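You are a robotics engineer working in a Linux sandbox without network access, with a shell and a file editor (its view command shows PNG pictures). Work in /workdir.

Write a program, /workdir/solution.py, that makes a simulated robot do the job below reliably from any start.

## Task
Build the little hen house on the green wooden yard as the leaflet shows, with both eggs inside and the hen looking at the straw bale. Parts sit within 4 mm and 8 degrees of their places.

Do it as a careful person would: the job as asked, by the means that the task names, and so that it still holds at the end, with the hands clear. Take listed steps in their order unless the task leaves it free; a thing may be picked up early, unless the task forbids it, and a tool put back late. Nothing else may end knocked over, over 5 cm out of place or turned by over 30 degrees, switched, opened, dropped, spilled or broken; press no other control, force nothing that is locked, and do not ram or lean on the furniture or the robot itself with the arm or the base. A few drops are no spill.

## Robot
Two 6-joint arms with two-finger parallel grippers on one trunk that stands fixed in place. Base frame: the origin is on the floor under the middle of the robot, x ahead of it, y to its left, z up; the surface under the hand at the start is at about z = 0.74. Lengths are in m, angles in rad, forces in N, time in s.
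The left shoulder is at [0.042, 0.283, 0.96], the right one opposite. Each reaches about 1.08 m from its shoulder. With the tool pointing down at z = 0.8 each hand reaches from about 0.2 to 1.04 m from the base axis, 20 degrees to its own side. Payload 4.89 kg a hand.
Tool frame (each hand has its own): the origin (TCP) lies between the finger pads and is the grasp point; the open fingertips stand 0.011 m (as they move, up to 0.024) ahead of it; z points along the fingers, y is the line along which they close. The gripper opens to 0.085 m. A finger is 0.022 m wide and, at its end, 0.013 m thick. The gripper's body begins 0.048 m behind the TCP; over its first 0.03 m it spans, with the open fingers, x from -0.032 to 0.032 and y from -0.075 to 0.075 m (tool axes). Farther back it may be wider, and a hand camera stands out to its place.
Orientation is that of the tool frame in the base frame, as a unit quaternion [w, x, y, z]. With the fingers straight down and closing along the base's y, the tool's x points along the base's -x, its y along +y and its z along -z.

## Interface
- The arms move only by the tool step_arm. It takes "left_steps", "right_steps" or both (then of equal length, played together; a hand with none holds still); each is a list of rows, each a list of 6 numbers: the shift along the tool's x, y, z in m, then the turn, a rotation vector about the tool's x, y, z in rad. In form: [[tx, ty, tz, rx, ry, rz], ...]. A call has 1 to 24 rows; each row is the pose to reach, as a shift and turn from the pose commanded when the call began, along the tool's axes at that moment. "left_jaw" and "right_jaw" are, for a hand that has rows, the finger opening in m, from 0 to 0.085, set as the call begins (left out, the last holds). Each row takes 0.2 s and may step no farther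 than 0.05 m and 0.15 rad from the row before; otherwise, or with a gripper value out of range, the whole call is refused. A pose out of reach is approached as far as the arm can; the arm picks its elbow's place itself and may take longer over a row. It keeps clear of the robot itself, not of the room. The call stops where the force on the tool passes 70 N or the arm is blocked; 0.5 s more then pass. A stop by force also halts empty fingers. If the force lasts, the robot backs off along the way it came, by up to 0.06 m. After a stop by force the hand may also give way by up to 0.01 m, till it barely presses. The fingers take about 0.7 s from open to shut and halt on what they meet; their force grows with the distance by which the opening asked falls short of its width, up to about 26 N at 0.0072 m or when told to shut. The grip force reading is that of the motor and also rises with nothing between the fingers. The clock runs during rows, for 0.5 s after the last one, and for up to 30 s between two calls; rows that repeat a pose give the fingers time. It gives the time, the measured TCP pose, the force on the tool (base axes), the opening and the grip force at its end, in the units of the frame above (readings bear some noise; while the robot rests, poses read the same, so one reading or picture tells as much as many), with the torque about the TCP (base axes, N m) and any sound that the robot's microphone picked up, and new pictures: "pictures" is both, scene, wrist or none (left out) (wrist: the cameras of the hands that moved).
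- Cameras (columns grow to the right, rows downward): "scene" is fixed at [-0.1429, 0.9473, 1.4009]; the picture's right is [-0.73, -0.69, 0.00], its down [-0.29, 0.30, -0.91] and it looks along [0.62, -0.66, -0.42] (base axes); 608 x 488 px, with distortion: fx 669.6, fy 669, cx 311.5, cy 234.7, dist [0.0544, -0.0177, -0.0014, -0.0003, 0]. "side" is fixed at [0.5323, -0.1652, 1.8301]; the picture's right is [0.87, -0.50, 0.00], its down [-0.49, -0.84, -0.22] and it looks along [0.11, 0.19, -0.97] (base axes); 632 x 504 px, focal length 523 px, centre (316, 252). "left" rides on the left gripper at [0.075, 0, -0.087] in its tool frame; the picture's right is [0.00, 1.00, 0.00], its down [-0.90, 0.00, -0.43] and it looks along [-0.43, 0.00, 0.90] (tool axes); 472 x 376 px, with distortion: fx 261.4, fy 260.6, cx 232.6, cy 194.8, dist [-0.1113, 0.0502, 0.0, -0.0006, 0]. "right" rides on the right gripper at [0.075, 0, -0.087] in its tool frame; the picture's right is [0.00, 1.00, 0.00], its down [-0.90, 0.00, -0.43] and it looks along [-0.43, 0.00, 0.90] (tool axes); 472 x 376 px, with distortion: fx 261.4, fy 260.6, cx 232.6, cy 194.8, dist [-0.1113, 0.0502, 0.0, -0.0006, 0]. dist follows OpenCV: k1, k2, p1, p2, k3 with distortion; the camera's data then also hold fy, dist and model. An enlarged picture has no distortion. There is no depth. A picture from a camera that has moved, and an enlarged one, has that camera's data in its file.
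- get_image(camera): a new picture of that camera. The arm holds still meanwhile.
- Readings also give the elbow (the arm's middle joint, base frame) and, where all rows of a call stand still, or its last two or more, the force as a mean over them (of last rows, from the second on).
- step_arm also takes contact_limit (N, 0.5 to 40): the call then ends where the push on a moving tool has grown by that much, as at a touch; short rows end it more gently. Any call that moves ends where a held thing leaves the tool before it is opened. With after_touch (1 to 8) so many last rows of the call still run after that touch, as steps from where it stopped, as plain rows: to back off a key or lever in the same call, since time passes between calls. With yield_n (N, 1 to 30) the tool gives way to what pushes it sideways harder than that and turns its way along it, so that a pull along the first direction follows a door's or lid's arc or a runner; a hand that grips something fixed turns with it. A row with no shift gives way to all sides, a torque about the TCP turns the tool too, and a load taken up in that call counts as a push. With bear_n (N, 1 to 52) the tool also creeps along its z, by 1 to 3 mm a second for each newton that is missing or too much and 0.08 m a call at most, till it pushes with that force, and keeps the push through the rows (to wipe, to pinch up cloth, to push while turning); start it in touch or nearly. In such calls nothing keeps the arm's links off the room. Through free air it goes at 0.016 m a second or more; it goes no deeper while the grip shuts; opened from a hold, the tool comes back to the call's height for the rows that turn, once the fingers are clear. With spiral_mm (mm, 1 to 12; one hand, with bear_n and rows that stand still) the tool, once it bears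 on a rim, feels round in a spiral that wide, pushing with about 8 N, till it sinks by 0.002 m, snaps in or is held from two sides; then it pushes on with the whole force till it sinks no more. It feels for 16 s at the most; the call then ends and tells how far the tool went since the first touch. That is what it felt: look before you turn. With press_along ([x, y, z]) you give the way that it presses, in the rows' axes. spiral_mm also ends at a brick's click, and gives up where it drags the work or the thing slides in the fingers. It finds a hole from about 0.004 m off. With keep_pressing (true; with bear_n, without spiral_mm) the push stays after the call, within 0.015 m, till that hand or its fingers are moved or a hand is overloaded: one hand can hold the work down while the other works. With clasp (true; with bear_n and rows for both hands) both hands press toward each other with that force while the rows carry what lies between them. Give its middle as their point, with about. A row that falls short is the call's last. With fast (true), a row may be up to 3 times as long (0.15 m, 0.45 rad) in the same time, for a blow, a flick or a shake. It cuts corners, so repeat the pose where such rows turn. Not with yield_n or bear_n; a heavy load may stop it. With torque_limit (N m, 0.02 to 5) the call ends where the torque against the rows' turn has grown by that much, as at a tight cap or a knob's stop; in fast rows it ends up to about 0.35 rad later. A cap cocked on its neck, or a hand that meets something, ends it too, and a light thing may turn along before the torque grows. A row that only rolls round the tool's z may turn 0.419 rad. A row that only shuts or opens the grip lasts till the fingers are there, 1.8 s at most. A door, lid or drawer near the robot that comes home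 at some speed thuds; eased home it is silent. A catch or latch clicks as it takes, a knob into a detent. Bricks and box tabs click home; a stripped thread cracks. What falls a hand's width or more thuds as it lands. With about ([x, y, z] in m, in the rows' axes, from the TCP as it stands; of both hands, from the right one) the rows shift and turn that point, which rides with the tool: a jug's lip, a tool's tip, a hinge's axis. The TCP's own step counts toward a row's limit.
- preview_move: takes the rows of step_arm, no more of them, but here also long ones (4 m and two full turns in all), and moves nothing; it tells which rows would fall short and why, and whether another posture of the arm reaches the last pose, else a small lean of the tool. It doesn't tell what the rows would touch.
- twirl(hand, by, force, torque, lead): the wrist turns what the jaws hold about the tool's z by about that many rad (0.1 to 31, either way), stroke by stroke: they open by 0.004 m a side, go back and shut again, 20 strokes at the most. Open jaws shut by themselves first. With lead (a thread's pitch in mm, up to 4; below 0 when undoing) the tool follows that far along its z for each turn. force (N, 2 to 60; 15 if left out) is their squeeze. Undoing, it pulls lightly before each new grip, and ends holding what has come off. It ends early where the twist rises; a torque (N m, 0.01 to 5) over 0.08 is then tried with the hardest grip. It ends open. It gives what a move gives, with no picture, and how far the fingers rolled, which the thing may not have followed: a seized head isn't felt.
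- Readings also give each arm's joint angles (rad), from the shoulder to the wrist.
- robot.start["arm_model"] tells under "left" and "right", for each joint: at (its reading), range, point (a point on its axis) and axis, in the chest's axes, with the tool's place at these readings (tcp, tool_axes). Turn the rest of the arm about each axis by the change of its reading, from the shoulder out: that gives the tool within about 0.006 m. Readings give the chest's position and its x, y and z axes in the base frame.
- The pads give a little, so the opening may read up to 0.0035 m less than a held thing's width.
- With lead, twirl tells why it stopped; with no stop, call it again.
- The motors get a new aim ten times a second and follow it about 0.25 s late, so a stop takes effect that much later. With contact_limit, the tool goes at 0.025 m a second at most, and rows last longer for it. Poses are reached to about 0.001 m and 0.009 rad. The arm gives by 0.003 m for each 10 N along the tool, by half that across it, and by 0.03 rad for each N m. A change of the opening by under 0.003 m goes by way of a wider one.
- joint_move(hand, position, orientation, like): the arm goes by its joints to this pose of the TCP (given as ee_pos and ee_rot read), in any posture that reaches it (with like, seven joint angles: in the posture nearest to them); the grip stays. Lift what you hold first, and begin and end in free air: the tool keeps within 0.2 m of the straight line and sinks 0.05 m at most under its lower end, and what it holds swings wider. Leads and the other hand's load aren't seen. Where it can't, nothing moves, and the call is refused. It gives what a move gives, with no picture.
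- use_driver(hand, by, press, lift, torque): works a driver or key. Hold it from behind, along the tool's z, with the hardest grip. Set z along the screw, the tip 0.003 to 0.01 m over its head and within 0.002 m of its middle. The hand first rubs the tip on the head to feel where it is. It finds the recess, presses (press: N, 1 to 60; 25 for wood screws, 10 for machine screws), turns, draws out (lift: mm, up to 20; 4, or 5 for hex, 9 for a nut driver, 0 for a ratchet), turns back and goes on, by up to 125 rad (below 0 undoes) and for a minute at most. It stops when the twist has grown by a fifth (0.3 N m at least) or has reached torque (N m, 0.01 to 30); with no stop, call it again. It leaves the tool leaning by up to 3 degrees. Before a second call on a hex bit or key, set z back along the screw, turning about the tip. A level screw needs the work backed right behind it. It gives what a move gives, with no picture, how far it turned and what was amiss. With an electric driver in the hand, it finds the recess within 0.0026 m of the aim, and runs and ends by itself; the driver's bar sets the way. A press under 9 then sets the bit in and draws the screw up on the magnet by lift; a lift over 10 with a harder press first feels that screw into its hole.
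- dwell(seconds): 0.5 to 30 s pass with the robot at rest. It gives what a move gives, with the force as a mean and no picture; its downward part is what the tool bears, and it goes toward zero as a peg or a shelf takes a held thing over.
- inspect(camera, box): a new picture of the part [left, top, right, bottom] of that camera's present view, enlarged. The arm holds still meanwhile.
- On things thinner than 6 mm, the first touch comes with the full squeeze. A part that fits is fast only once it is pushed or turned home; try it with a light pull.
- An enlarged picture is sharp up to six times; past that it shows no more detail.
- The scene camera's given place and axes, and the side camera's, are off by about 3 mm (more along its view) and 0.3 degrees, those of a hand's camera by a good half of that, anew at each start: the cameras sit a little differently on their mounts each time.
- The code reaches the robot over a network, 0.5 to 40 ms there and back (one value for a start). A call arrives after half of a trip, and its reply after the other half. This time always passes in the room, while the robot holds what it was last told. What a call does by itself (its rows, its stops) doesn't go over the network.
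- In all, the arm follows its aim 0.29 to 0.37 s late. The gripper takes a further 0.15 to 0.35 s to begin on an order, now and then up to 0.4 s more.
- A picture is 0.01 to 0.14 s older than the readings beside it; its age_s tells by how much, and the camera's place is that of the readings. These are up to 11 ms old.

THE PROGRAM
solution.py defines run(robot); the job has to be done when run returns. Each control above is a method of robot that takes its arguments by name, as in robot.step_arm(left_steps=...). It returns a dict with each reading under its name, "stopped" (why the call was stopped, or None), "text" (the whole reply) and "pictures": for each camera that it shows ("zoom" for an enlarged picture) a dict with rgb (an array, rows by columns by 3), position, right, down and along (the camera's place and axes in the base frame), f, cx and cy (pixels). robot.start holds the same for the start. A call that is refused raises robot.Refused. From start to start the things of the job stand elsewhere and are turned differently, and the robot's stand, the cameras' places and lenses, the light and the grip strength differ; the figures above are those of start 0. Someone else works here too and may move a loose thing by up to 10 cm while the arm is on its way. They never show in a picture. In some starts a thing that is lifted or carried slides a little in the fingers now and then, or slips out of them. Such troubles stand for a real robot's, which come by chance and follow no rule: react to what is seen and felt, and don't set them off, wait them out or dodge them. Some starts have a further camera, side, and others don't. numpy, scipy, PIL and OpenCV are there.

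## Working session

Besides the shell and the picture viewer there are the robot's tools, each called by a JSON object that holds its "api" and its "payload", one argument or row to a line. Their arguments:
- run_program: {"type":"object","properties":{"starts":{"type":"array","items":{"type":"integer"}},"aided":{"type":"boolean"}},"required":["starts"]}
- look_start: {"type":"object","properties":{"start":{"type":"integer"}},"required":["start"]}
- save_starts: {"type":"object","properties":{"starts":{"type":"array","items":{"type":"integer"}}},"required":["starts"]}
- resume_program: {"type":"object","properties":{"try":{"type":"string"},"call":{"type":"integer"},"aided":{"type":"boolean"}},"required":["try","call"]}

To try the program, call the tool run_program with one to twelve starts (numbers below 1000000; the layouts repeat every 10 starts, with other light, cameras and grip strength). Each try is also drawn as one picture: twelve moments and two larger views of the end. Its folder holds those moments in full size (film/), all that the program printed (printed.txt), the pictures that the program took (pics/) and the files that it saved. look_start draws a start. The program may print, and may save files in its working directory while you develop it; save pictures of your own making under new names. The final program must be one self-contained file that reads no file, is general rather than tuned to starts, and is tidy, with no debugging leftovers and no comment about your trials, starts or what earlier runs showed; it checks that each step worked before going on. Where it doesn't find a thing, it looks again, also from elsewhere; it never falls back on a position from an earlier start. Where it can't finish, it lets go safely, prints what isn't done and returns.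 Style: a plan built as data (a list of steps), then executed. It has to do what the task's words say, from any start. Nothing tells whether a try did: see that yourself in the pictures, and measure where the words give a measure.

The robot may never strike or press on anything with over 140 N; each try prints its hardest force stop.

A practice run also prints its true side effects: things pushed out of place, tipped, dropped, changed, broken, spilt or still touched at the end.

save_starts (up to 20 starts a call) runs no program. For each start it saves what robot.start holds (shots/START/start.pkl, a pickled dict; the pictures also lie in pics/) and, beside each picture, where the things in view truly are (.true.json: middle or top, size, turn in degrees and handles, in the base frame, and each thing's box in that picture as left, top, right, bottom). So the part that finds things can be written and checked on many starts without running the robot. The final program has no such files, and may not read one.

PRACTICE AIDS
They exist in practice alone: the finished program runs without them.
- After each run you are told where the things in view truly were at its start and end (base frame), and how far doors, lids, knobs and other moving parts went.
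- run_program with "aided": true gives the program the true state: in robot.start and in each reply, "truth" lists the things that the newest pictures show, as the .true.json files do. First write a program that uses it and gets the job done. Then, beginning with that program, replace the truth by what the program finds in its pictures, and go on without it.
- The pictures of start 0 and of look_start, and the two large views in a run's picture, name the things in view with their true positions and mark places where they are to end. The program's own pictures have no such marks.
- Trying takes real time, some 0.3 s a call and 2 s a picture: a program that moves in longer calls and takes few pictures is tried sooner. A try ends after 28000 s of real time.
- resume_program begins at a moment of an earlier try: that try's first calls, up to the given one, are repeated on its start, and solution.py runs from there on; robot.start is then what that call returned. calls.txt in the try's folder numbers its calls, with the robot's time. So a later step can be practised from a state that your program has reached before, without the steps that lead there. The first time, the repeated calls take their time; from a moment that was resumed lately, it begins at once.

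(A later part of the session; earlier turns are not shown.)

```bash
cd /workdir && cat > dev/lg2.sh <<'E'
#!/bin/bash
# terse log: dev/lg2.sh run from n
grep -v "^.\{10\} *like\|  fit \[\|follow_yard\|find_lost\| recover\| review\|reach [lr]" runs/$1/log.txt | awk '/ review /{r=1} {print}' | sed "s/{'contact_limit': \([0-9]*\)}/cl\1/; s/  */ /g; s/ov\///; s/F \[[^]]*\] //; s/moved \[[^]]*\] \[[^]]*\] //; s/'//g" | awk -v p="$2" -v n="${3:-60}" '$0~p&&!s{s=1} s&&c++<n' | cut -c1-${W:-170}
E
chmod +x dev/lg2.sh; dev/lg2.sh 017_start75 "DEV DROP hen" 60 | grep -v "measure \(roof\|straw\)"; echo; for r in 74 79; do dev/lg2.sh 017_start$r "DEV DROP hen" 30 | grep "DROP\|pick_up\|hand_over\|insert\|rated"; done
```

```text
1691/ 342 DEV DROP hen [-115.9 -369.4 71.1] tilt 1.3 yaw -90.4
1693/ 342 TEXT [heard: thud]
1694/ 342 TROUBLE the hen slipped out of the fingers
1744/ 354 find hen
1744/ 360 rated [(hen, 427, 0.66), (hen, -115, 0.01), (hen, -122, 0.02), (hen, -132, 0.02), (hen, -148, 0.01)] [-119. -394.3 4.4] tilt 96.7 yaw 82.6 114_r_hen
1744/ 361 rated [(hen, -127, 0.0), (hen, -518, 0.01)] [-114.8 -366.7 147.6] tilt 2.4 yaw -92.0 115_r_hen
1766/ 367 rated [(hen, 317, 0.66), (hen, 309, 0.65), (hen, -50, 0.3)] [-119. -394.2 4.1] tilt 96.3 yaw 81.9 116_r_hen
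1766/ 368 rated [(hen, 314, 0.66)] [-119. -394.2 4.1] tilt 96.4 yaw 85.1 117_r_hen
1766/ 368 find -> True
1785/ 371 build ======== hen call 800
1785/ 376 pick_up right cost 122(46) w 14 tip [-15. 0. 36.] lean 36>88 cam 90
1799/ 376 measure hen share 0.60 w 73 [-119.4 -394.3 4. ] tilt 96.3 yaw 86.4 120_hen
1810/ 376 move r cl20 tip [-118.9 -394. 35.9] tilt 96.3 yaw 86.0 w 13.9 
1810/ 376 pick_up -> width 13.9
1815/ 377 move r {} tip [-104.5 -257.5 133.7] tilt 76.7 yaw 43.8 w 0.0 the held thing left the tool; the commanded pose is now the measured one
1815/ 377 TEXT [heard: thud, stopped in row 20 (right hand): the held thing left the tool; the commanded pose is now the measured one]
1815/ 377 TROUBLE the hen slipped out of the fingers
1864/ 389 find hen
1864/ 395 rated [(hen, 543, 0.62), (hen, -107, 0.01), (hen, -125, 0.01), (hen, -165, 0.0), (hen, -178, 0.0)] [-117.9 -174.8 -18.9] tilt 90.4 yaw 125.3 122_r_hen
1864/ 396 rated [(hen, -135, 0.0), (hen, -332, 0.0)] [-104.7 -257.8 134.1] tilt 77.0 yaw 44.3 123_r_hen
1896/ 403 rated [(hen, 346, 0.65)] [-118. -175.1 -18.5] tilt 90.4 yaw 125.3 124_r_hen
1896/ 403 rated [(hen, 347, 0.65)] [-118. -175.1 -18.5] tilt 90.4 yaw 125.3 125_r_hen
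1896/ 403 find -> True
1914/ 407 build ======== hen call 842
1914/ 428 pick_up right cost 52(29) w 58 tip [-4. 3. 41.] lean 0>21 cam -180
1942/ 428 measure hen share 0.63 w 119 [-118.7 -174.8 -18.1] tilt 90.7 yaw 125.8 128_hen
1956/ 428 move r cl20 tip [-118.6 -173.8 13.2] tilt 90.5 yaw 125.5 w 58.0 
1956/ 428 pick_up -> width 58.0
1956/ 428 put_aside 
1959/ 428 move r cl15 tip [ -81.9 -181.2 11.7] tilt 90.5 yaw 125.4 w 58.0 
1962/ 428 move r cl3 tip [ -81. -182.2 -17.9] tilt 90.5 yaw 125.5 w 58.0 CONTACT
1966/ 428 TROUBLE the hen was hemmed in
2012/ 441 find hen
2012/ 444 rated [(hen, 528, 0.65)] [ -80.8 -182.6 -18.9] tilt 90.6 yaw 125.3 130_r_hen
2012/ 444 rated [(hen, 540, 0.66)] [ -80.8 -182.5 -18.9] tilt 90.5 yaw 125.3 131_r_hen
2034/ 452 rated [(hen, 332, 0.64), (hen, -136, 0.22)] [ -80.4 -182.5 -18.9] tilt 90.1 yaw 125.2 132_r_hen
2034/ 453 rated [(hen, 335, 0.64), (hen, 328, 0.64)] [ -80.5 -182.5 -18.9] tilt 90.1 yaw 125.2 133_r_hen
2034/ 453 find -> True
2058/ 457 build ======== hen call 887
2058/ 470 pick_up right cost 53(29) w 58 tip [-4. 3. 41.] lean 0>-9 cam -180
2079/ 470 measure hen share 0.63 w 120 [ -81.2 -182.2 -18.3] tilt 90.5 yaw 125.8 136_hen
2089/ 470 move r cl20 tip [ -81.2 -183.4 13.8] tilt 90.5 yaw 125.7 w 58.1 
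2089/ 470 pick_up -> width 58.1
2089/ 470 put_aside 
2092/ 470 move r cl15 tip [ -81.7 -180.7 11.9] tilt 90.5 yaw 125.7 w 58.1 
2095/ 470 move r cl3 tip [ -81.8 -179.6 -18.3] tilt 90.5 yaw 125.7 w 58.1 CONTACT
2099/ 470 TROUBLE the hen was hemmed in
2144/ 482 find hen
2144/ 485 rated [(hen, 540, 0.66)] [ -81. -181. -18.7] tilt 90.6 yaw 125.3 138_r_hen
2144/ 486 rated [(hen, 515, 0.65)] [ -81. -181. -18.7] tilt 90.7 yaw 125.3 139_r_hen
2166/ 491 rated [(hen, 333, 0.64)] [ -80.8 -181.3 -19. ] tilt 89.9 yaw 125.2 140_r_hen
2166/ 492 rated [(hen, 347, 0.65), (hen, 343, 0.65)] [ -80.8 -181.2 -18.6] tilt 90.3 yaw 125.3 141_r_hen
2166/ 492 find -> True

1731/ 382 DEV DROP hen [-115.5 -368.7 69.1] tilt 1.3 yaw -89.9
1793/ 398 rated [(hen, 96, 0.48)] [-117.9 -597.4 -27.1] tilt 63.7 yaw -90.3 137_r_hen
1793/ 398 rated [(hen, -28, 0.0), (hen, -522, 0.0)] [-116.3 -369.8 146.1] tilt 1.1 yaw -89.7 138_r_hen
1811/ 403 rated [(hen, 265, 0.57)] [-117.1 -598. -25.5] tilt 64.3 yaw -89.3 139_r_hen
1811/ 403 rated [(hen, 263, 0.57)] [-117.1 -597.9 -25.5] tilt 64.3 yaw -89.3 140_r_hen
1841/ 423 pick_up right cost 37(15) w 14 tip [-11. 0. 21.] lean 4>-92 cam -90
1880/ 423 pick_up -> width 14.1
1880/ 423 hand_over 
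1934/ 441 insert lean 29>90 cam 90
1965/ 441 insert -> True
2758/ 691 DEV DROP hen [-115.9 -369.1 12.4] tilt 0.7 yaw -90.0
2826/ 709 rated [(hen, 165, 0.56), (hen, 20, 0.32), (hen, -9, 0.26), (hen, -18, 0.25)] [-125.3 -594.9 -25.9] tilt 64.0 yaw -99.5 193_r_hen
2826/ 709 rated [(hen, -135, 0.0), (hen, -515, 0.0)] [-117.6 -369.9 88.8] tilt 1.3 yaw -90.4 194_r_hen
2849/ 716 rated [(hen, 330, 0.62), (hen, -229, 0.02), (hen, -240, 0.04), (hen, -302, 0.03)] [-125.6 -595.3 -25.6] tilt 64.2 yaw -98.6 195_r_hen
2849/ 717 rated [(hen, 328, 0.62), (hen, -230, 0.14), (hen, -249, 0.12), (hen, -273, 0.08)] [-125.6 -595.3 -25.5] tilt 64.3 yaw -98.6 196_r_hen
2873/ 741 pick_up right cost 39(20) w 14 tip [-4. 0. 25.] lean 4>-99 cam -99
2918/ 741 pick_up -> width 13.9
2918/ 741 hand_over 
2974/ 761 insert lean 60>90 cam 89
3021/ 761 insert -> True
```

```bash
cd /workdir && wc -l src/*.py dev/*.py && cat dev/b.sh && ls
```

```text
   270 src/10_shapes.py
   139 src/20_parts.py
    42 src/25_plan.py
   482 src/30_vision.py
   317 src/40_robot.py
   205 src/50_grasps.py
   258 src/60_site.py
   285 src/70_main.py
    55 dev/base0.py
    29 dev/cal1.py
    32 dev/cal2.py
    36 dev/cal3.py
   114 dev/debug.py
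    74 dev/dv.py
    47 dev/e1.py
    31 dev/e2.py
     3 dev/e3.py
    25 dev/e4.py
    13 dev/e5.py
    34 dev/e6.py
    15 dev/ed.py
    15 dev/m.py
    17 dev/mkscene.py
    13 dev/mont.py
    16 dev/plot.py
    12 dev/t1.py
    13 dev/t10.py
    17 dev/t11.py
     9 dev/t12.py
    13 dev/t13.py
    17 dev/t14.py
    11 dev/t15.py
    12 dev/t16.py
    23 dev/t2.py
    14 dev/t3.py
    16 dev/t4.py
    19 dev/t5.py
    11 dev/t6.py
    23 dev/t7.py
    21 dev/t8.py
    12 dev/t9.py
    19 dev/xtools.py
  2829 total
#!/bin/bash
# dev/b.sh [final | experiment.py]
cd /workdir
if [ "$1" = final ]; then cat src/*.py > solution.py; else cat src/*.py dev/debug.py $1 > solution.py; fi
python3 -m py_compile solution.py && python3 -m pyflakes solution.py 2>/dev/null; rm -rf __pycache__; wc -l solution.py
dev
pics
runs
shots
solution.py
src
start0
v
```

```bash
cd /workdir && cat src/70_main.py
```

```text
# ---------------------------------------------------------------- building

class Builder(Site):
    """Carries out the steps."""

    def __init__(self, robot):
        super().__init__(robot)
        self.sources, self.troubles, self.misses = {}, Counter(), Counter()

    def meeting_spots(self):
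        return apply(self.yard.pose, list(itertools.product((-0.1, 0), (-0.2, 0, 0.2), (0.25,))))

    def fetch(self, step):
        """Gets a part for a step into a hand, and tells which arm has it."""
        place = Thing(step.part, self.place(step))
        things = sorted((thing for thing in self.loose if thing.shape is step.part),
                        key=lambda thing: angle(thing.pose[:3, 2], Z) // 20 + norm(thing.centre - place.centre))
        if not things:
            raise Trouble(f"the {step.part.name} isn't to be seen")
        holds = functools.partial(grasps, whim=10 * self.troubles[step])
        for thing in things:
            for pick in best_picks(self.arms, [thing, place], self.scene, 1, holds):
                return self.pick_up(pick)
        for thing in things:
            firsts = [pick for pick in best_picks(self.arms, [thing], self.scene, 8, holds) if pick.grasp.cost < 100]
            if passing := relay(firsts, place, self.meeting_spots(), self.scene):
                return self.pick_up(passing[0])
        for thing in things:
            if options := best_picks(self.arms, [thing], self.scene, 3, grabs):
                self.put_aside(self.pick_up(options[DICE.integers(len(options))], play=0.02))
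                raise Trouble(f'the {step.part.name} was hemmed in')
        raise Trouble(f'no hand can get at the {step.part.name}')

    def pick_up(self, pick, play=2.5 * MM):
        """Takes a loose part and lifts it clear."""
        arm, thing = pick.arm, pick.thing
        self.park(arm.other)
        self.travel(arm, pick.tool @ shift(z=-STANDOFF), pick.grasp.width + SPREAD)
        before = thing.pose
        if measure(thing, [arm.view(thing.corners)], self.scene, slack((2, 2, 0.7), (1.2, 1.2, 3))).share < 0.3:
            self.lose(thing, before)
            raise Trouble(f"the {thing.shape.name} isn't where it was")
        self.loose.remove(thing)
        try:
            self.grip(pick, play)
        except Trouble:
            self.lose(thing)
            raise
        self.sources[arm] = thing.pose
        if arm.slide(shift(z=thing.shape.depth + HOVER) @ arm.aim, pace=0.005, contact_limit=20):
            arm.check_hold()
            raise Trouble(f"the {thing.shape.name} didn't come up freely")
        return arm

    def grip(self, pick, play, obstacles=()):
        """Goes in along the fingers and shuts them on a part; where that fails the hand comes back empty."""
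        arm, width, name = pick.arm, pick.grasp.width, pick.thing.shape.name
        if not elbow_room(arm, pick.tool, width, 0, self.scene + list(obstacles), ease=0):
            raise Trouble(f'there is no room at the {name}')
        arm.settle(pick.tool @ shift(z=-STANDOFF), 1.2 * MM)
        touched = arm.slide(arm.aim @ shift(z=STANDOFF), pace=0.004, contact_limit=4)
        if norm(difference(pick.tool, arm.tool)[:3]) < (3 if touched else 6) * MM:
            arm.settle(pick.tool, 0.7 * MM)
            arm.set_jaw(0)
            if arm.width > 1.5 * MM and abs(arm.width - width) < play:
                arm.held = Thing(pick.thing.shape, inverse(pick.twin @ pick.grasp.tool))
                return
        self.withdraw(arm, max(width, arm.width) + SPREAD)
        raise Trouble(f'the fingers missed the {name}')

    def withdraw(self, arm, opening):
        """Opens the fingers and backs out along them."""
        arm.held = None
        arm.set_jaw(opening)
        arm.slide(arm.aim @ shift(z=-STANDOFF), pace=0.008, rest=2)

    def gauge(self, arm, supports=(), busy=(), wary=False):
        """Measures how a part lies in the fingers, with the other hand watching, and how its supports stand.

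        Tells how far the part was from where it was thought to be."""
        thing, watcher = arm.now.load[0], arm.other
        below = Thing(thing.shape, shift(z=-HOVER) @ thing.pose)
        points = np.vstack([thing.corners, below.corners])
        views = [arm.view(points)]
        if self.watch(watcher, [thing, below], [views[0].eye], [arm.now, *busy]):
            views = [arm.view(points), watcher.view(points)]
        held, swivel = thing.pose, 4 if thing.shape.rounds else 1
        for size in (1, 3, 6):
            thing.pose = held
            leeway = slack(size * np.array([1.5, 0.5, 1.5]), size * np.array([swivel, 2, swivel]))
            if measure(thing, views, self.scene, leeway, arm.tool[:3, :3]).share > 0.42:
                break
        else:
            self.put_aside(arm)
            raise Trouble(f'the {thing.shape.name} has shifted far in the fingers')
        unknowns = [Unknown(pose(other.centre), slack(0.6, 0.8), [other]) for other in (thing, *supports)]
        unknowns += [Unknown(np.eye(4), slack(0.15, 0.03), views=[view]) for view in views]
        fit([thing, self.yard, *supports], views, self.scene + [thing], unknowns, (1, 0.5))
        arm.held.pose = inverse(arm.tool) @ thing.pose
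        if wary and any(likeness(other, views, self.scene + [thing]).weight < -60 for other in (self.yard, *supports)):
            raise Trouble(f'the place for the {thing.shape.name} has moved')
        return norm(thing.corners - apply(held, thing.shape.corners)).max()

    def placing(self, arm, step):
        """The best tool pose that brings the held part into its place; None if there is no room for any."""
        costs = []
        for twin in step.part.twins:
            tool = self.place(step) @ twin @ inverse(arm.held.pose)
            room = elbow_room(arm, shift(z=2 * MM) @ tool, arm.width, step.part.depth + HOVER, self.scene, ease=0.3)
            if room and angle(tool[:3, 2], -Z) < 92:
                costs.append((min(strain(arm, tool), 90) + CRAMP / room + 0.1 * turn_between(tool, arm.aim), tool))
        return min(costs, key=lambda pair: pair[0], default=(0, None))[1]

    def hand_over(self, giver, step):
        """Passes the held part to the other hand, in a grasp that suits its place."""
        part, grasp = step.part, Grasp(step.part, inverse(giver.held.pose), giver.width, 0)
        first = Pick(0, giver, giver.now.load[0], np.eye(4), grasp)
        passing = relay([first], Thing(part, self.place(step)), self.meeting_spots(), self.scene)
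        if passing is None:
            self.put_aside(giver)
            raise Trouble(f"the {part.name} can't be put in as it is held")
        second, taker = passing[1], giver.other
        self.park(taker)
        self.travel(giver, second.thing.pose @ grasp.tool)
        self.gauge(giver)
        second.thing.pose = giver.tool @ giver.held.pose
        self.travel(taker, second.tool @ shift(z=-STANDOFF), second.grasp.width + SPREAD)
        if measure(second.thing, [arm.view(second.thing.corners) for arm in self.arms], self.scene, slack(1.5, 3)).share < 0.3:
            raise Trouble(f'the {part.name} has shifted in the fingers')
        self.grip(second, 2.5 * MM, [giver.now.hand])
        self.sources[taker] = self.sources[giver]
        self.withdraw(giver, giver.width + SPREAD)
        self.park(giver)
        return taker

    def insert(self, arm, tool):
        """Feels the held part into its place, where the tool has the given pose; it comes back up if the part won't go in."""
        depth, corners = arm.held.shape.depth, apply(tool, arm.held.corners)
        tip = apply(inverse(tool), np.r_[apply(tool, arm.held.centre)[:2], corners[:, 2].min()])

        def height():
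            return apply(arm.tool, tip)[2] - apply(tool, tip)[2]

        def lower(distance, pace, force):
            touched = arm.slide(shift(z=-distance) @ arm.aim, pace, contact_limit=force)
            arm.check_hold()
            return touched

        ready = shift(z=depth + 2.5 * MM) @ tool
        arm.settle(shift(z=depth + HOVER) @ tool, 1 * MM, tip)
        blocked = lower(HOVER - 2.5 * MM, 3 * MM, 3) and height() > depth + 4 * MM
        for feel in () if blocked else (False, False, True):
            arm.settle(ready, 0.3 * MM, tip)
            lower(6 * MM, 1.2 * MM, 3)
            if feel and height() > depth - 2 * MM:
                arm.follow([arm.aim] * 3, bear_n=5, spiral_mm=2, press_along=(-arm.aim[2, :3]).tolist())
            if height() < depth - 2 * MM:
                for force in (6, 12):
                    lower(max(height() - 4 * MM, 0), 4 * MM, force)
                    lower(min(height(), 6 * MM) + 1.5 * MM, 1.5 * MM, force)
                    if height() < 1.2 * MM:
                        return True
                if height() < min(3 * MM, depth / 3):
                    return True
                break
            arm.slide(shift(z=ready[2, 3] - arm.tool[2, 3]) @ arm.aim)
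        arm.slide(shift(z=depth + HOVER - height()) @ arm.aim, pace=0.005, rest=2)
        return False

    def build(self, step):
        """Puts a step's part into its place, lets go and checks it there."""
        arm = next((arm for arm in self.arms if arm.held), None) or self.fetch(step)
        if arm.held.shape is not step.part:
            self.put_aside(arm)
            raise Trouble(f'the {step.name} has to go in first')
        rise = shift(z=step.part.depth + HOVER)
        for _ in range(7):
            tool = self.placing(arm, step)
            if tool is None:
                arm = self.hand_over(arm, step)
                continue
            if norm(difference(rise @ tool, arm.tool)) > 0.3:
                self.park(arm.other)
            self.travel(arm, rise @ tool)
            busy = [arm.posture(matrix, arm.width + SPREAD, ease=0) for matrix in (tool, tool @ shift(z=-STANDOFF))]
            if self.gauge(arm, [self.built[name] for name in step.on], list(filter(None, busy)), not self.troubles[step]) > 4 * MM:
                continue
            tool = self.placing(arm, step)
            if tool is not None and norm(difference(rise @ tool, arm.tool)) < 0.15:
                if self.insert(arm, tool):
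                    return self.leave(arm, step)
                self.misses[step] += 1
                if self.misses[step] % 3:
                    raise Trouble(f"the {step.name} didn't go in")
                break
        self.put_aside(arm)
        raise Trouble(f"the {step.name} won't go in")

    def leave(self, arm, step):
        """Lets go of a part in its place and looks whether it sits there."""
        thing = arm.now.load[0]
        self.withdraw(arm, arm.width + SPREAD)
        self.loose.append(thing)
        seen = measure(thing, [hand.view(thing.corners) for hand in self.arms], self.scene, slack(1, 1.5))
        if seen.share < 0.35 or not self.sits(thing, step):
            seen = measure(thing, self.look_around([thing]), self.scene, slack(2, 4))
        if seen.share < 0.3:
            self.lose(thing)
        elif self.sits(thing, step):
            self.loose.remove(thing)
            self.built[step.name] = thing
            return
        raise Trouble(f"the {step.name} doesn't sit in its place")

    def put_aside(self, arm):
        """Sets the held part down on the nearest open spot, where it will be looked at afresh."""
        thing, things = arm.now.load[0], [other for other in self.scene if other.shape is not GROUND]
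        spots = apply(self.yard.pose, [(x * MM, y * MM, BOARD_TOP * MM) for x in range(-110, 130, 20) for y in range(-360, 370, 20)])
        room = np.min([other.shape.distance(apply(inverse(other.pose), spots)) for other in things], axis=0)
        wanted = thing.shape.radius + 0.04
        for spot in spots[np.argsort(10 * np.maximum(wanted - room, 0) + norm(spots - thing.centre))[:60]]:
            above = shift(*spot - np.r_[thing.centre[:2], arm.now.lowest - 0.03]) @ arm.aim
            self.park(arm.other)
            if arm.posture(shift(z=-0.03) @ above, arm.width) and way(arm, above, self.scene):
                self.travel(arm, above)
                arm.slide(shift(z=-0.045) @ arm.aim, pace=0.003, contact_limit=3)
                self.lose(arm.now.load[0])
                return self.withdraw(arm, arm.width + 2 * SPREAD)

    def recover(self):
        """After trouble: finds out what the hands still hold, what still stands, and where lost parts lie."""
        for arm in self.arms:
            if arm.held:
                thing = arm.now.load[0]
                arm.set_jaw(0)
                if arm.width < 1.5 * MM:
                    self.lose(thing, self.sources[arm])
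                    arm.held = None
            arm.get_clear(self.scene)
        if self.yard is None:
            self.find_yard()
        else:
            self.follow_yard()
        self.find_lost()
        self.review()

    def work(self):
        """Goes through the plan; a step whose part has come out of its place is done again."""
        settled = False
        while max(self.troubles.values(), default=0) < 10:
            step = next(iter(self.to_do), None)
            try:
                if not settled:
                    self.recover()
                    settled = True
                elif step:
                    self.build(step)
                else:
                    self.review()
                    if not self.to_do:
                        return
                    raise Trouble('a part has left its place')
            except Trouble as trouble:
                print(f'{step.name if step else "last look"}: {trouble}')
                self.troubles[step] += 1
                settled = False

    def finish(self):
        """Lets go of whatever is still held, takes the hands away and says what isn't done."""
        for arm in self.arms:
            for action in [self.put_aside] * bool(arm.held) + [self.park]:
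                with contextlib.suppress(Trouble):
                    action(arm)
        print(f'Not done: {", ".join(step.name for step in self.to_do)}.' if self.to_do else 'All parts have been put in.')
        if self.unseen:
            print(f'No longer to be seen: {", ".join(sorted(self.unseen))}.')


def run(robot):
    cv2.setNumThreads(1)
    builder = Builder(robot)
    builder.work()
    builder.finish()
```

```bash
cd /workdir && cat src/60_site.py src/50_grasps.py
```

```text
# ---------------------------------------------------------------- knowing where things are

# Places for the left hand's camera as x, y, z, yaw, pitch; the right hand mirrors them.
# The lookouts are in the base frame, the others in the yard's.
LOOKOUTS = [(0.48, 0.18, 1.2, 0, 38), (0.65, 0.4, 1.2, -70, 40), (0.4, 0.15, 1.3, 0, 25)]
AROUND_YARD = [(-0.11, 0, 0.27, 0, 23), (-0.075, -0.11, 0.26, 70, 33), (-0.075, 0.11, 0.26, -70, 33), (-0.24, 0, 0.23, 0, 50)]
OVER_TABLE = [(-0.08, 0.08, 0.33, 0, 55), (-0.15, 0.17, 0.33, 0, 25), (-0.15, 0.4, 0.33, 0, 25), (0, 0.44, 0.33, -15, 48),
              (0.15, 0.36, 0.33, 130, 25), (0.15, 0.12, 0.33, 130, 25)]
TABLE_MIDDLE, TABLE_EXTENT = (0.05, 0, TABLE_TOP * MM), (0.27, 0.55)
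STEPS = {step.name: step for step in PLAN}


class Site:
    """What the robot knows of the table, and its ways of looking at it.

    A part is loose, built in (by its step's name), held by an arm, or lost; a lost one has poses where it may be.
    `unseen` names the steps whose parts were built in and can since be seen neither there nor elsewhere."""

    def __init__(self, robot):
        self.arms = Body(robot).arms
        self.yard, self.fixed, self.loose, self.built, self.lost, self.unseen = None, [], [], {}, [], set()

    @property
    def scene(self):
        return self.fixed + self.loose + list(self.built.values())

    @property
    def sight(self):
        """All that may show in a picture."""
        return self.scene + [thing for arm in self.arms for thing in arm.now.load]

    @property
    def table(self):
        """The middle of the table's top."""
        return apply(self.yard.pose, TABLE_MIDDLE)

    @property
    def to_do(self):
        return [step for step in PLAN if step.name not in self.built]

    def travel(self, arm, goal, jaw=None):
        """Takes a hand to a pose through the air; it feels its way on the last stretch, down among the things."""
        if jaw is not None:
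            arm.jaw = jaw
        postures = way(arm, goal, self.scene)
        if postures is None:
            raise Trouble(f'the {arm.side} hand has no free way')
        tools = [posture.tool for posture in postures]
        aloft = max([1] + [index + 1 for index, posture in enumerate(postures) if posture.lowest > SKYLINE])
        if arm.follow(tools[:aloft], jaw=jaw, rest=1) or tools[aloft:] and arm.follow(tools[aloft:], contact_limit=15):
            if arm.held:
                arm.check_hold()
            raise Trouble(f'the {arm.side} arm was stopped on its way')

    def park(self, arm):
        """Takes a hand out of the way; one that holds a part stays low over the table, beside the yard."""
        goals = [parking(arm)]
        if arm.held:
            spots = apply(self.yard.pose, [(-0.05, y * arm.sign, 0) for y in (0.3, 0.24)])
            goals = [shift(*(spot - arm.now.load[0].centre)[:2], SKYLINE + 0.03 - arm.now.lowest) @ arm.aim for spot in spots]
            goals = [goal for goal in goals if way(arm, goal, self.scene)]
        if goals and norm(arm.aim[:3, 3] - goals[0][:3, 3]) > 0.01:
            self.travel(arm, goals[0])

    def tour(self, frame, stations, points=None):
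        """Pictures from each free hand at each of some stations."""
        views = []
        for arm in self.arms:
            self.park(arm.other)
            for x, y, z, yaw, pitch in () if arm.held else stations:
                goal = reachable(arm, frame @ camera_at(np.array([x, y * arm.sign, z]), yaw * arm.sign, pitch))
                if way(arm, goal, self.scene):
                    self.travel(arm, goal, OPEN)
                    views.append(arm.view(points))
        return views

    def watch(self, arm, things, eyes, busy=()):
        """Takes a hand to where it sees some things from a new side, clear of the postures that the other arm will take."""
        points = spread_out(np.vstack([apply(thing.pose, thing.shape.wire) for thing in things]), 60)
        distance = 0.17 + 0.6 * norm(np.ptp(points, axis=0))
        hands = [thing for posture in busy for thing in posture.things]
        blockers = [thing for thing in self.scene if thing not in things] + [arm.other.now.hand] + arm.other.now.load
        for tool in viewpoints(arm, points, blockers, eyes, min(distance, 0.33)):
            there = arm.posture(tool, OPEN)
            if (there.room(self.scene + hands, 0.025) > 0.02
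                    and all(there.arm_room(posture, 0.03) > 0.025 for posture in busy) and way(arm, tool, self.scene)):
                self.travel(arm, tool, OPEN)
                return True
        return False

    def look_around(self, things, count=3):
        """Pictures of some things from several sides, by the nearer hand."""
        arm = min(self.arms, key=lambda arm: norm(things[0].centre - arm.chain.base) + bool(arm.held))
        self.park(arm.other)
        views = []
        while len(views) < count and self.watch(arm, things, [view.eye for view in views]):
            views.append(arm.view(np.vstack([thing.corners for thing in things])))
        return views

    def spot_yard(self, yaws):
        """The yard as seen from afar."""
        for station in LOOKOUTS:
            views = self.tour(np.eye(4), [station])
            yard, seen = level_candidates(YARD, views, [], np.array([0.7, 0, 0.775]), (0.35, 0.5), yaws)[0]
            if seen.share > 0.25:
                return yard
        raise Trouble("the yard isn't to be seen")

    def find_yard(self):
        """Finds the yard, then learns from it its exact pose, how the cameras sit on the hands and their colour casts."""
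        yard = self.spot_yard(np.arange(0, 360, 3))
        views = self.tour(yard.pose, AROUND_YARD, yard.corners)
        mounts = [Unknown(np.eye(4), slack(2, 0.3), views=[view for view in views if view.camera == arm.side]) for arm in self.arms]
        if not all(mount.views for mount in mounts):
            raise Trouble("a hand can't get near the yard")
        before = [mount.views[0].pose for mount in mounts]
        fit([yard], views, [], [Unknown(yard.pose, slack((20, 20, 8), (0.01, 0.01, 2)), [yard])] + mounts, (6, 4, 2, 1, 0.5))
        if likeness(yard, views, []).share < 0.5:
            raise Trouble("the yard isn't where it seemed to be")
        for arm, mount, first in zip(self.arms, mounts, before):
            arm.mount, arm.gains = arm.mount @ inverse(first) @ mount.views[0].pose, white_balance(mount.views)
        self.yard, self.fixed = yard, [yard, Thing(BRACKETS, yard.pose), Thing(GROUND, yard.pose)]

    def follow_yard(self):
        """Looks whether the yard has been moved; if so, all that stands on its board is taken to have moved with it."""
        riders = [thing for thing in self.scene if thing.shape is not LEAFLET]
        for from_afar in (False, True):
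            if from_afar:
                twist = difference(self.spot_yard(heading(self.yard.pose[:3, 0]) + np.arange(-60, 60, 3)).pose, self.yard.pose)
                Unknown(shift(*self.yard.pose[:3, 3]), None, riders).advance(twist * (1, 1, 0, 0, 0, 1))
            views, unknown = self.look_around([self.yard]), Unknown(self.yard.pose, slack((3, 3, 0.3), (0.01, 0.01, 1.5)), riders)
            align(self.yard, views, self.sight, unknown)
            fit([self.yard], views, self.sight, [unknown], (1.5, 0.7))
            if likeness(self.yard, views, self.sight).share > 0.35:
                return
        raise Trouble("the yard isn't to be seen")

    def survey(self):
        """Looks over the table for the leaflet, the holders and all parts that aren't known yet."""
        frame = self.yard.pose @ shift(*DICE.normal(size=3) * (0.015, 0.015, 0))
        views, known = self.tour(frame, OVER_TABLE), [thing.shape for thing in self.fixed]
        if LEAFLET not in known:
            centre, yaws = apply(self.yard.pose, (0.27, 0, -0.026)), heading(self.yard.pose[:3, 0]) + np.arange(-30, 30)
            leaflet, seen = level_candidates(LEAFLET, views, self.sight, centre, (0.15, 0.3), yaws)[0]
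            self.fixed += [leaflet] * bool(seen.share > 0.32)
        for shape in SEATS:
            if shape not in known:
                self.find_holder(shape, views)
        for part in sorted(self.missing(), key=lambda part: -part.radius * (part.colour != WOOD)):
            self.find(part, views, self.table, TABLE_EXTENT)

    def find_holder(self, shape, views):
        """Seeks a holder in pictures, then looks from close by what stands in it."""
        found = level_candidates(shape, views, self.sight, self.table + 0.025 * Z, TABLE_EXTENT, np.arange(-90, 90, 2))
        others = [thing for thing in self.fixed if thing.shape is not GROUND]
        for holder in [thing for thing, seen in found if seen.share > 0.2 and gap(thing, others, MM) > -3 * MM]:
            tall = [Thing(part, holder.pose @ seat) for part, seats in SEATS[shape].items() for seat in seats]
            close = self.look_around([holder] + tall)
            measure(holder, close, self.sight, slack(1, (0.01, 0.01, 0.5)))
            parts = seated_parts(holder, close, self.sight + [holder], self.missing())
            if parts or likeness(holder, close, self.sight).share > 0.6:
                self.fixed.append(holder)
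                self.loose += parts
                return

    def missing(self):
        """The parts of the plan that are nowhere to be had."""
        known = self.loose + list(self.built.values()) + [arm.held for arm in self.arms if arm.held]
        return list((Counter(step.part for step in PLAN) - Counter(thing.shape for thing in known)).elements())

    def find(self, part, views, centre, extent, hints=()):
        """Seeks a part in pictures, and makes sure of each find from close by."""
        found = loose_candidates(part, views, self.sight, centre, extent)
        found += rated([Thing(part, hint) for hint in hints], views, self.sight, slack(3, 4))
        places = [shift(*thing.centre) for thing, seen in sorted(found, key=lambda pair: -pair[1].share) if seen.share > 0.1]
        for place in distinct(places, part.radius, 1, 3):
            near = [thing for thing, _ in found if norm(thing.centre - place[:3, 3]) < part.radius]
            close = self.look_around(near)
            below = np.r_[place[:2, 3], centre[2]]
            options = loose_candidates(part, close, self.sight, below, (part.radius + 0.03,) * 2)
            thing, seen = max(options + rated(near, close, self.sight, slack(2, 4)), key=lambda pair: pair[1].weight)
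            if seen.share > 0.42 and gap(thing, self.loose + list(self.built.values()), MM) > -3 * MM:
                self.loose.append(thing)
                return True
        return False

    def lose(self, thing, *hints):
        """Notes that a part is no longer where it was known to be."""
        self.loose = [other for other in self.loose if other is not thing]
        self.built = {name: other for name, other in self.built.items() if other is not thing}
        self.lost.append((thing, [thing.pose, *hints]))

    def find_lost(self):
        """Seeks each lost part near where it was last; failing that, or if the next step lacks its part, all over the table."""
        sought = [thing.shape for thing, _ in self.lost] + [step.part for step in self.to_do[:1]]
        while self.lost:
            thing, hints = self.lost.pop()
            below = np.r_[thing.centre[:2], self.table[2]]
            self.find(thing.shape, self.look_around([Thing(PATCH, shift(*below))], 4), below, (0.2, 0.2), hints)
        if set(sought) & set(self.missing()):
            self.survey()
        for step, thing in itertools.product(PLAN, list(self.loose)):
            if step.name not in self.built and thing.shape is step.part and self.sits(thing, step):
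                self.loose.remove(thing)
                self.built[step.name] = thing

    def checked(self, thing, views):
        """A part measured anew, as it was if the pictures say little, or None if they show that it is gone."""
        again = Thing(thing.shape, thing.pose)
        seen = measure(again, views, [other for other in self.sight if other is not thing], slack(1.5, 2))
        return None if seen.refutes else again if seen.weight > 40 else thing

    def review(self):
        """Looks at the house again, and from close by at any part in doubt. A part that has gone is sought."""
        views = self.look_around(list(self.built.values())) if self.built else []
        for step in reversed(PLAN):
            if step.name not in self.built or step.under in self.built or step.name in self.unseen:
                continue
            thing = self.built[step.name]
            again = self.checked(thing, views)
            if not again or not self.sits(again, step):
                again = self.checked(thing, self.look_around([thing]))
            if again:
                thing.pose = again.pose
                if not self.sits(thing, step):
                    self.loose.append(self.built.pop(step.name))
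                continue
            self.lose(thing)
            self.find_lost()
            if step.part in self.missing() and step.name not in self.built:
                self.built[step.name] = thing
                self.unseen.add(step.name)

    def sits(self, thing, step):
        """Whether a part is in its step's place; since it can't sink into that, seeming too low counts for less.

        Its pose becomes that of the twin which is turned like the place."""
        place = self.yard.pose @ step.place
        thing.pose = min((thing.pose @ twin for twin in thing.shape.twins), key=lambda matrix: turn_between(matrix, place))
        turned = angle(thing.pose[:3, 2], Z) / 2 if step.part is EGG else turn_between(thing.pose, place)
        off = thing.centre - apply(place, step.part.centre)
        return norm(off * (1, 1, 1 if off[2] > 0 else 0.5)) < 3 * MM and turned < 6

    def place(self, step):
        """Where a step's part has to go, given how the parts that receive it really stand."""
        planned, actual = [], []
        for name in step.on:
            corners = self.built[name].shape.corners
            top = corners[corners[:, 2] > corners[:, 2].max() - 12 * MM]
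            planned += list(apply(self.yard.pose @ STEPS[name].place, top))
            actual += list(apply(self.built[name].pose, top))
        if not planned:
            return self.yard.pose @ step.place
        before, after = np.mean(planned, 0), np.mean(actual, 0)
        yaw = np.cross(planned - before, actual - after)[:, 2].sum() / ((planned - before)[:, :2] ** 2).sum()
        return shift(*after) @ turn(Z, yaw / DEG) @ shift(*-before) @ self.yard.pose @ step.place


# ---------------------------------------------------------------- grasps

BITES = np.array([2, 3, 4.5, 6, 8, 10, 13, 17, 22, 28, 36, 44]) * MM
SPREAD = 0.007      # how much wider than a part the fingers stand around it
STANDOFF = 0.06     # from how far back the hand comes in along its fingers
HOVER = 0.02        # how high over the rim of its place a part is held for measuring
ROOMY = 0.006       # more room than this around the hand is no better
CRAMP = 0.018       # divided by the room around the hand, this adds to a grasp's cost


@dataclass(eq=False)
class Grasp:
    """A tool pose in a part's frame, the width between the pads there, and how poor a hold it gives."""
    part: Part
    tool: np.ndarray
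    width: float
    cost: float

    def fits(self):
        """Whether the hand gets there without touching the part."""
        stages = [(0, 2 * MM)] + [(back, SPREAD) for back in (0, 0.012, 0.025, 0.04)]
        hands = (hand_at(self.tool @ shift(z=-back), self.width + spread, PADDING // 2) for back, spread in stages)
        return all(gap(hand, [Thing(self.part, np.eye(4))], 0.6 * MM) > 0.5 * MM for hand in hands)


def pinch_grasps(part, shape, axis, width, middle):
    """The grasps that close along an axis on a part, or on a piece of it, from where its faces meet the pads."""
    balance = np.average([solid.centre for solid in part.solids], 0, [solid.volume for solid in part.solids])
    steps, up = np.arange(-shape.radius, shape.radius, MM), unit(np.cross(axis, X if abs(axis @ X) < 0.9 else Y))
    origin = shape.centre + axis * (axis @ (middle - shape.centre))
    contact = origin + (steps[:, None, None] * up + steps[:, None] * np.cross(axis, up)).reshape(-1, 3)
    for side in (axis, -axis):
        contact = contact[shape.distance(contact + side * (width / 2 - 0.6 * MM)) < 0]
        contact = contact[shape.distance(contact + side * (width / 2 + 0.6 * MM)) > 0]
    for degrees in range(0, 360, 15):
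        axes = turn(axis, degrees)[:3, :3] @ np.c_[np.cross(axis, up), axis, up]
        across, plane, deep = (contact @ axes).T
        for offset in (across.min() + across.max()) / 2 + np.arange(-6, 7) * max(4 * MM, part.radius / 7):
            strip = np.abs(across - offset) < 0.011
            if not strip.any() or not across.min() - 6 * MM < offset < across.max() + 6 * MM:
                continue
            for tip in deep[strip].min() + BITES[BITES < np.ptp(deep[strip]) + 8 * MM]:
                touched = contact[strip & (deep < tip) & (deep > tip - 0.037)]
                if len(touched) >= 12:
                    lever, off_pad = touched.mean(0) - balance, abs((touched.mean(0) @ axes)[0] - offset)
                    cost = 300 / np.sqrt(len(touched)) * (1 + norm(lever) / 0.05)
                    cost += (0.6 * abs(lever @ np.cross(axis, Z)) + off_pad) / MM
                    tool = pose(axes @ (offset, plane[0], tip - tip_depth(width)), axes)
                    yield from (Grasp(part, tool @ roll, width, cost) for roll in about_z(2))


@functools.cache
def grasp_stock(part):
    """A part's grasps on flat faces, and those on its round solids."""
    flat = [pinch_grasps(part, part, axis, width * MM, np.array(middle) * MM) for axis, width, middle in part.pinches]
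    rounds = [pinch_grasps(part, Shape(part.solids[index]), axis, width * MM, np.zeros(3)) for axis, width, index in part.rounds]
    return list(itertools.chain(*flat)), list(itertools.chain(*rounds))


def grasps(thing, whim=0):
    """The ways to hold a part; those on round solids are turned to close level, as the part lies.

    Their costs are raised at random by up to a whim, so that a second try need not repeat the first."""
    flat, rounds = grasp_stock(thing.shape)
    up = thing.pose[2, :3]
    level = turn(Z, heading(up) + 90 if abs(up[2]) < 0.95 else -heading(thing.pose[:3, 0]))
    every = flat + [replace(grasp, tool=level @ grasp.tool) for grasp in rounds]
    return [replace(grasp, cost=grasp.cost + DICE.uniform(0, min(whim, 30))) for grasp in every] if whim else every


def grabs(thing):
    """Rough holds from above, on whatever lies between the pads, for a part that is too hemmed in for a proper grasp."""
    points, found = apply(thing.pose, thing.shape.wire), []
    for anchor, yaw, offset, bite in itertools.product(spread_out(points, 20), range(0, 180, 15), (-0.007, 0, 0.007), BITES[1:6:2]):
        tips = shift(*anchor) @ turn(Z, yaw) @ DOWN @ shift(offset, 0, bite)
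        local = apply(inverse(tips), points)
        local = local[(np.abs(local[:, 0]) < 0.011) & (local[:, 2] < 0)]
        local = local[np.argsort(local[:, 1])]
        pieces = np.split(local, np.flatnonzero(np.diff(local[:, 1]) > 0.02) + 1)
        piece = min(pieces, key=lambda piece: np.abs(piece[:, 1]).min())
        low, high = piece[0, 1], piece[-1, 1]
        one, other = (piece[np.abs(piece[:, 1] - side) < MM].mean(0) for side in (low, high))
        skew, margin = angle(unit(other - one), Y), min(-one[2], -other[2], 0.011 - abs(one[0]), 0.011 - abs(other[0]))
        if 2 * MM < high - low < OPEN - SPREAD and skew < 30 and margin > MM:
            tool = inverse(thing.pose) @ tips @ shift(0, (low + high) / 2, -tip_depth(high - low))
            cost = 1.5 * skew + 80 * MM / margin + 0.5 * norm(anchor - thing.centre) / MM
            found += [Grasp(thing.shape, tool @ roll, high - low, cost) for roll in about_z(2)]
    return found


def elbow_room(arm, tool, width, rise, scene, ease=1.0):
    """The room that an arm has at a grasp, on the way in along its fingers and rising by a height; 0 if out of reach."""
    stages = [(tool @ shift(z=-back), width + SPREAD) for back in (0, 0.015, 0.03, STANDOFF)]
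    stages += [(shift(z=height) @ tool, width) for height in np.linspace(0, rise, int(rise / 0.015) + 2)]
    room = ROOMY
    for matrix, opening in stages:
        posture = arm.posture(matrix, opening, ease=ease)
        room = posture.room(scene, room) if posture else 0
        if room < 0.7 * MM * ease:
            return 0
    return room


@functools.cache
def feelers(hand):
    return spread_out(hand.wire[hand.wire[:, 2] > -0.12], 150)


def blocked(hand, scene):
    """A quick first test: whether any of a few points of a hand lies inside a thing."""
    points = apply(hand.pose, feelers(hand.shape))
    return any(thing.shape.clearance(apply(inverse(thing.pose), points), MM) < 0 for thing in scene)


class Access:
    """What it costs an arm to hold a thing with each of some grasps, on the best of the thing's twins."""

    def __init__(self, arm, thing, choice, scene):
        self.arm, self.thing, self.grasps = arm, thing, choice
        self.others, self.rise = [other for other in scene if other is not thing], thing.shape.depth + HOVER
        self.near = sorted(self.others, key=lambda other: other.shape.distance(apply(inverse(other.pose), [thing.centre]))[0])[:12]
        self.tools = (thing.pose @ np.array(thing.shape.twins))[:, None] @ np.array([grasp.tool for grasp in choice])
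        self.strains = np.maximum(strain(arm, self.tools), strain(arm, shift(z=self.rise) @ self.tools))
        self.least = self.strains.min(0) + CRAMP / ROOMY

    def best(self, index):
        """The cost and the twin for the grasp with this index; None if it can't be taken."""
        grasp, least, twin = self.grasps[index], np.inf, None
        for option in np.argsort(self.strains[:, index]):
            tool, cost = self.tools[option, index], self.strains[option, index]
            if cost + CRAMP / ROOMY >= least - 1:
                break
            if not blocked(hand_at(tool, grasp.width + SPREAD, PADDING), self.near) and grasp.fits:
                room = elbow_room(self.arm, tool, grasp.width, self.rise, self.others)
                if room and cost + CRAMP / room < least:
                    least, twin = cost + CRAMP / room, self.thing.shape.twins[option]
        return None if twin is None else (least, twin)


@dataclass
class Pick:
    """An arm, a thing, and the grasp to take on one of its twins."""
    cost: float
    arm: Arm
    thing: Thing
    twin: np.ndarray
    grasp: Grasp

    @property
    def tool(self):
        return self.thing.pose @ self.twin @ self.grasp.tool


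def best_picks(arms, things, scene, count, holds=grasps):
    """The best few unlike picks of the first of some things, with grasps that the arm can take on all of them."""
    every, found = holds(things[0]), []
    if not every:
        return []
    accesses = [[Access(arm, thing, every, scene) for thing in things] for arm in arms]
    bounds = np.array([[grasp.cost for grasp in every] + sum(access.least for access in row) for row in accesses])
    for which, index in zip(*np.unravel_index(np.argsort(bounds, axis=None)[:np.isfinite(bounds).sum()], bounds.shape)):
        arm, grasp = arms[which], every[index]
        if len(found) >= count and bounds[which, index] > found[count - 1].cost - 1:
            break
        if count > 1 and any(pick.arm is arm and np.abs(pick.grasp.tool - grasp.tool).max(0) @ (0, 1, 1, 70) < 0.5 for pick in found):
            continue
        results = list(itertools.takewhile(bool, (access.best(index) for access in reversed(accesses[which]))))
        if len(results) == len(things):
            found.append(Pick(grasp.cost + sum(cost for cost, _ in results), arm, things[0], results[-1][1], grasp))
            found.sort(key=lambda pick: pick.cost)
    return found[:count]


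def meeting(first, second, spots, scene):
    """A pose for a part, at one of the spots, where two arms can hold it; each is an (arm, tool on the part, width)."""
    rotations = Rotation.random(6000, random_state=DICE).as_matrix()
    poses = np.array([pose(spot, rotation) for spot, rotation in zip(itertools.cycle(spots), rotations)])
    costs = sum(np.maximum(strain(arm, poses @ tool), strain(arm, poses @ tool @ shift(z=-STANDOFF))) ** 2
                for arm, tool, _ in (first, second))
    for matrix in poses[np.argsort(costs)[:min(np.isfinite(costs).sum(), 150)]]:
        giving, taking = ([arm.posture(matrix @ tool @ shift(z=-back), width + SPREAD) for back in (0, STANDOFF)]
                          for arm, tool, width in (first, second))
        if (all(one.arm_room(other, 0.03) > 0.025 for one in giving for other in taking)
                and all(posture.room(scene, 0.03) > 0.025 for posture in giving + taking)):
            return matrix
    return None


def relay(firsts, place, spots, scene):
    """A way from one of some picks to the place through the other hand: that pick, and the other hand's at their meeting."""
    seconds = {arm: best_picks([arm], [place], scene, 40) for arm in {first.arm.other for first in firsts}}
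    pairs = [(first, second, twin) for first in firsts for second in seconds[first.arm.other] for twin in place.shape.twins]
    for first, second, twin in sorted(pairs, key=lambda pair: pair[0].cost + pair[1].cost):
        holds = [(pick.arm, turned @ pick.grasp.tool, pick.grasp.width) for pick, turned in ((first, first.twin), (second, twin))]
        giving, taking = ([hand_at(tool @ shift(z=-back), width + spread, padding)
                           for back, spread in ((0, 0), (0, SPREAD), (0.02, SPREAD), (0.04, SPREAD))]
                          for (_, tool, width), padding in zip(holds, (0, PADDING)))
        if all(gap(hand, giving, 4 * MM) > 3 * MM for hand in taking):
            matrix = meeting(*holds, spots, scene)
            if matrix is not None:
                return first, Pick(second.cost, second.arm, Thing(place.shape, matrix), twin, second.grasp)
    return None
```

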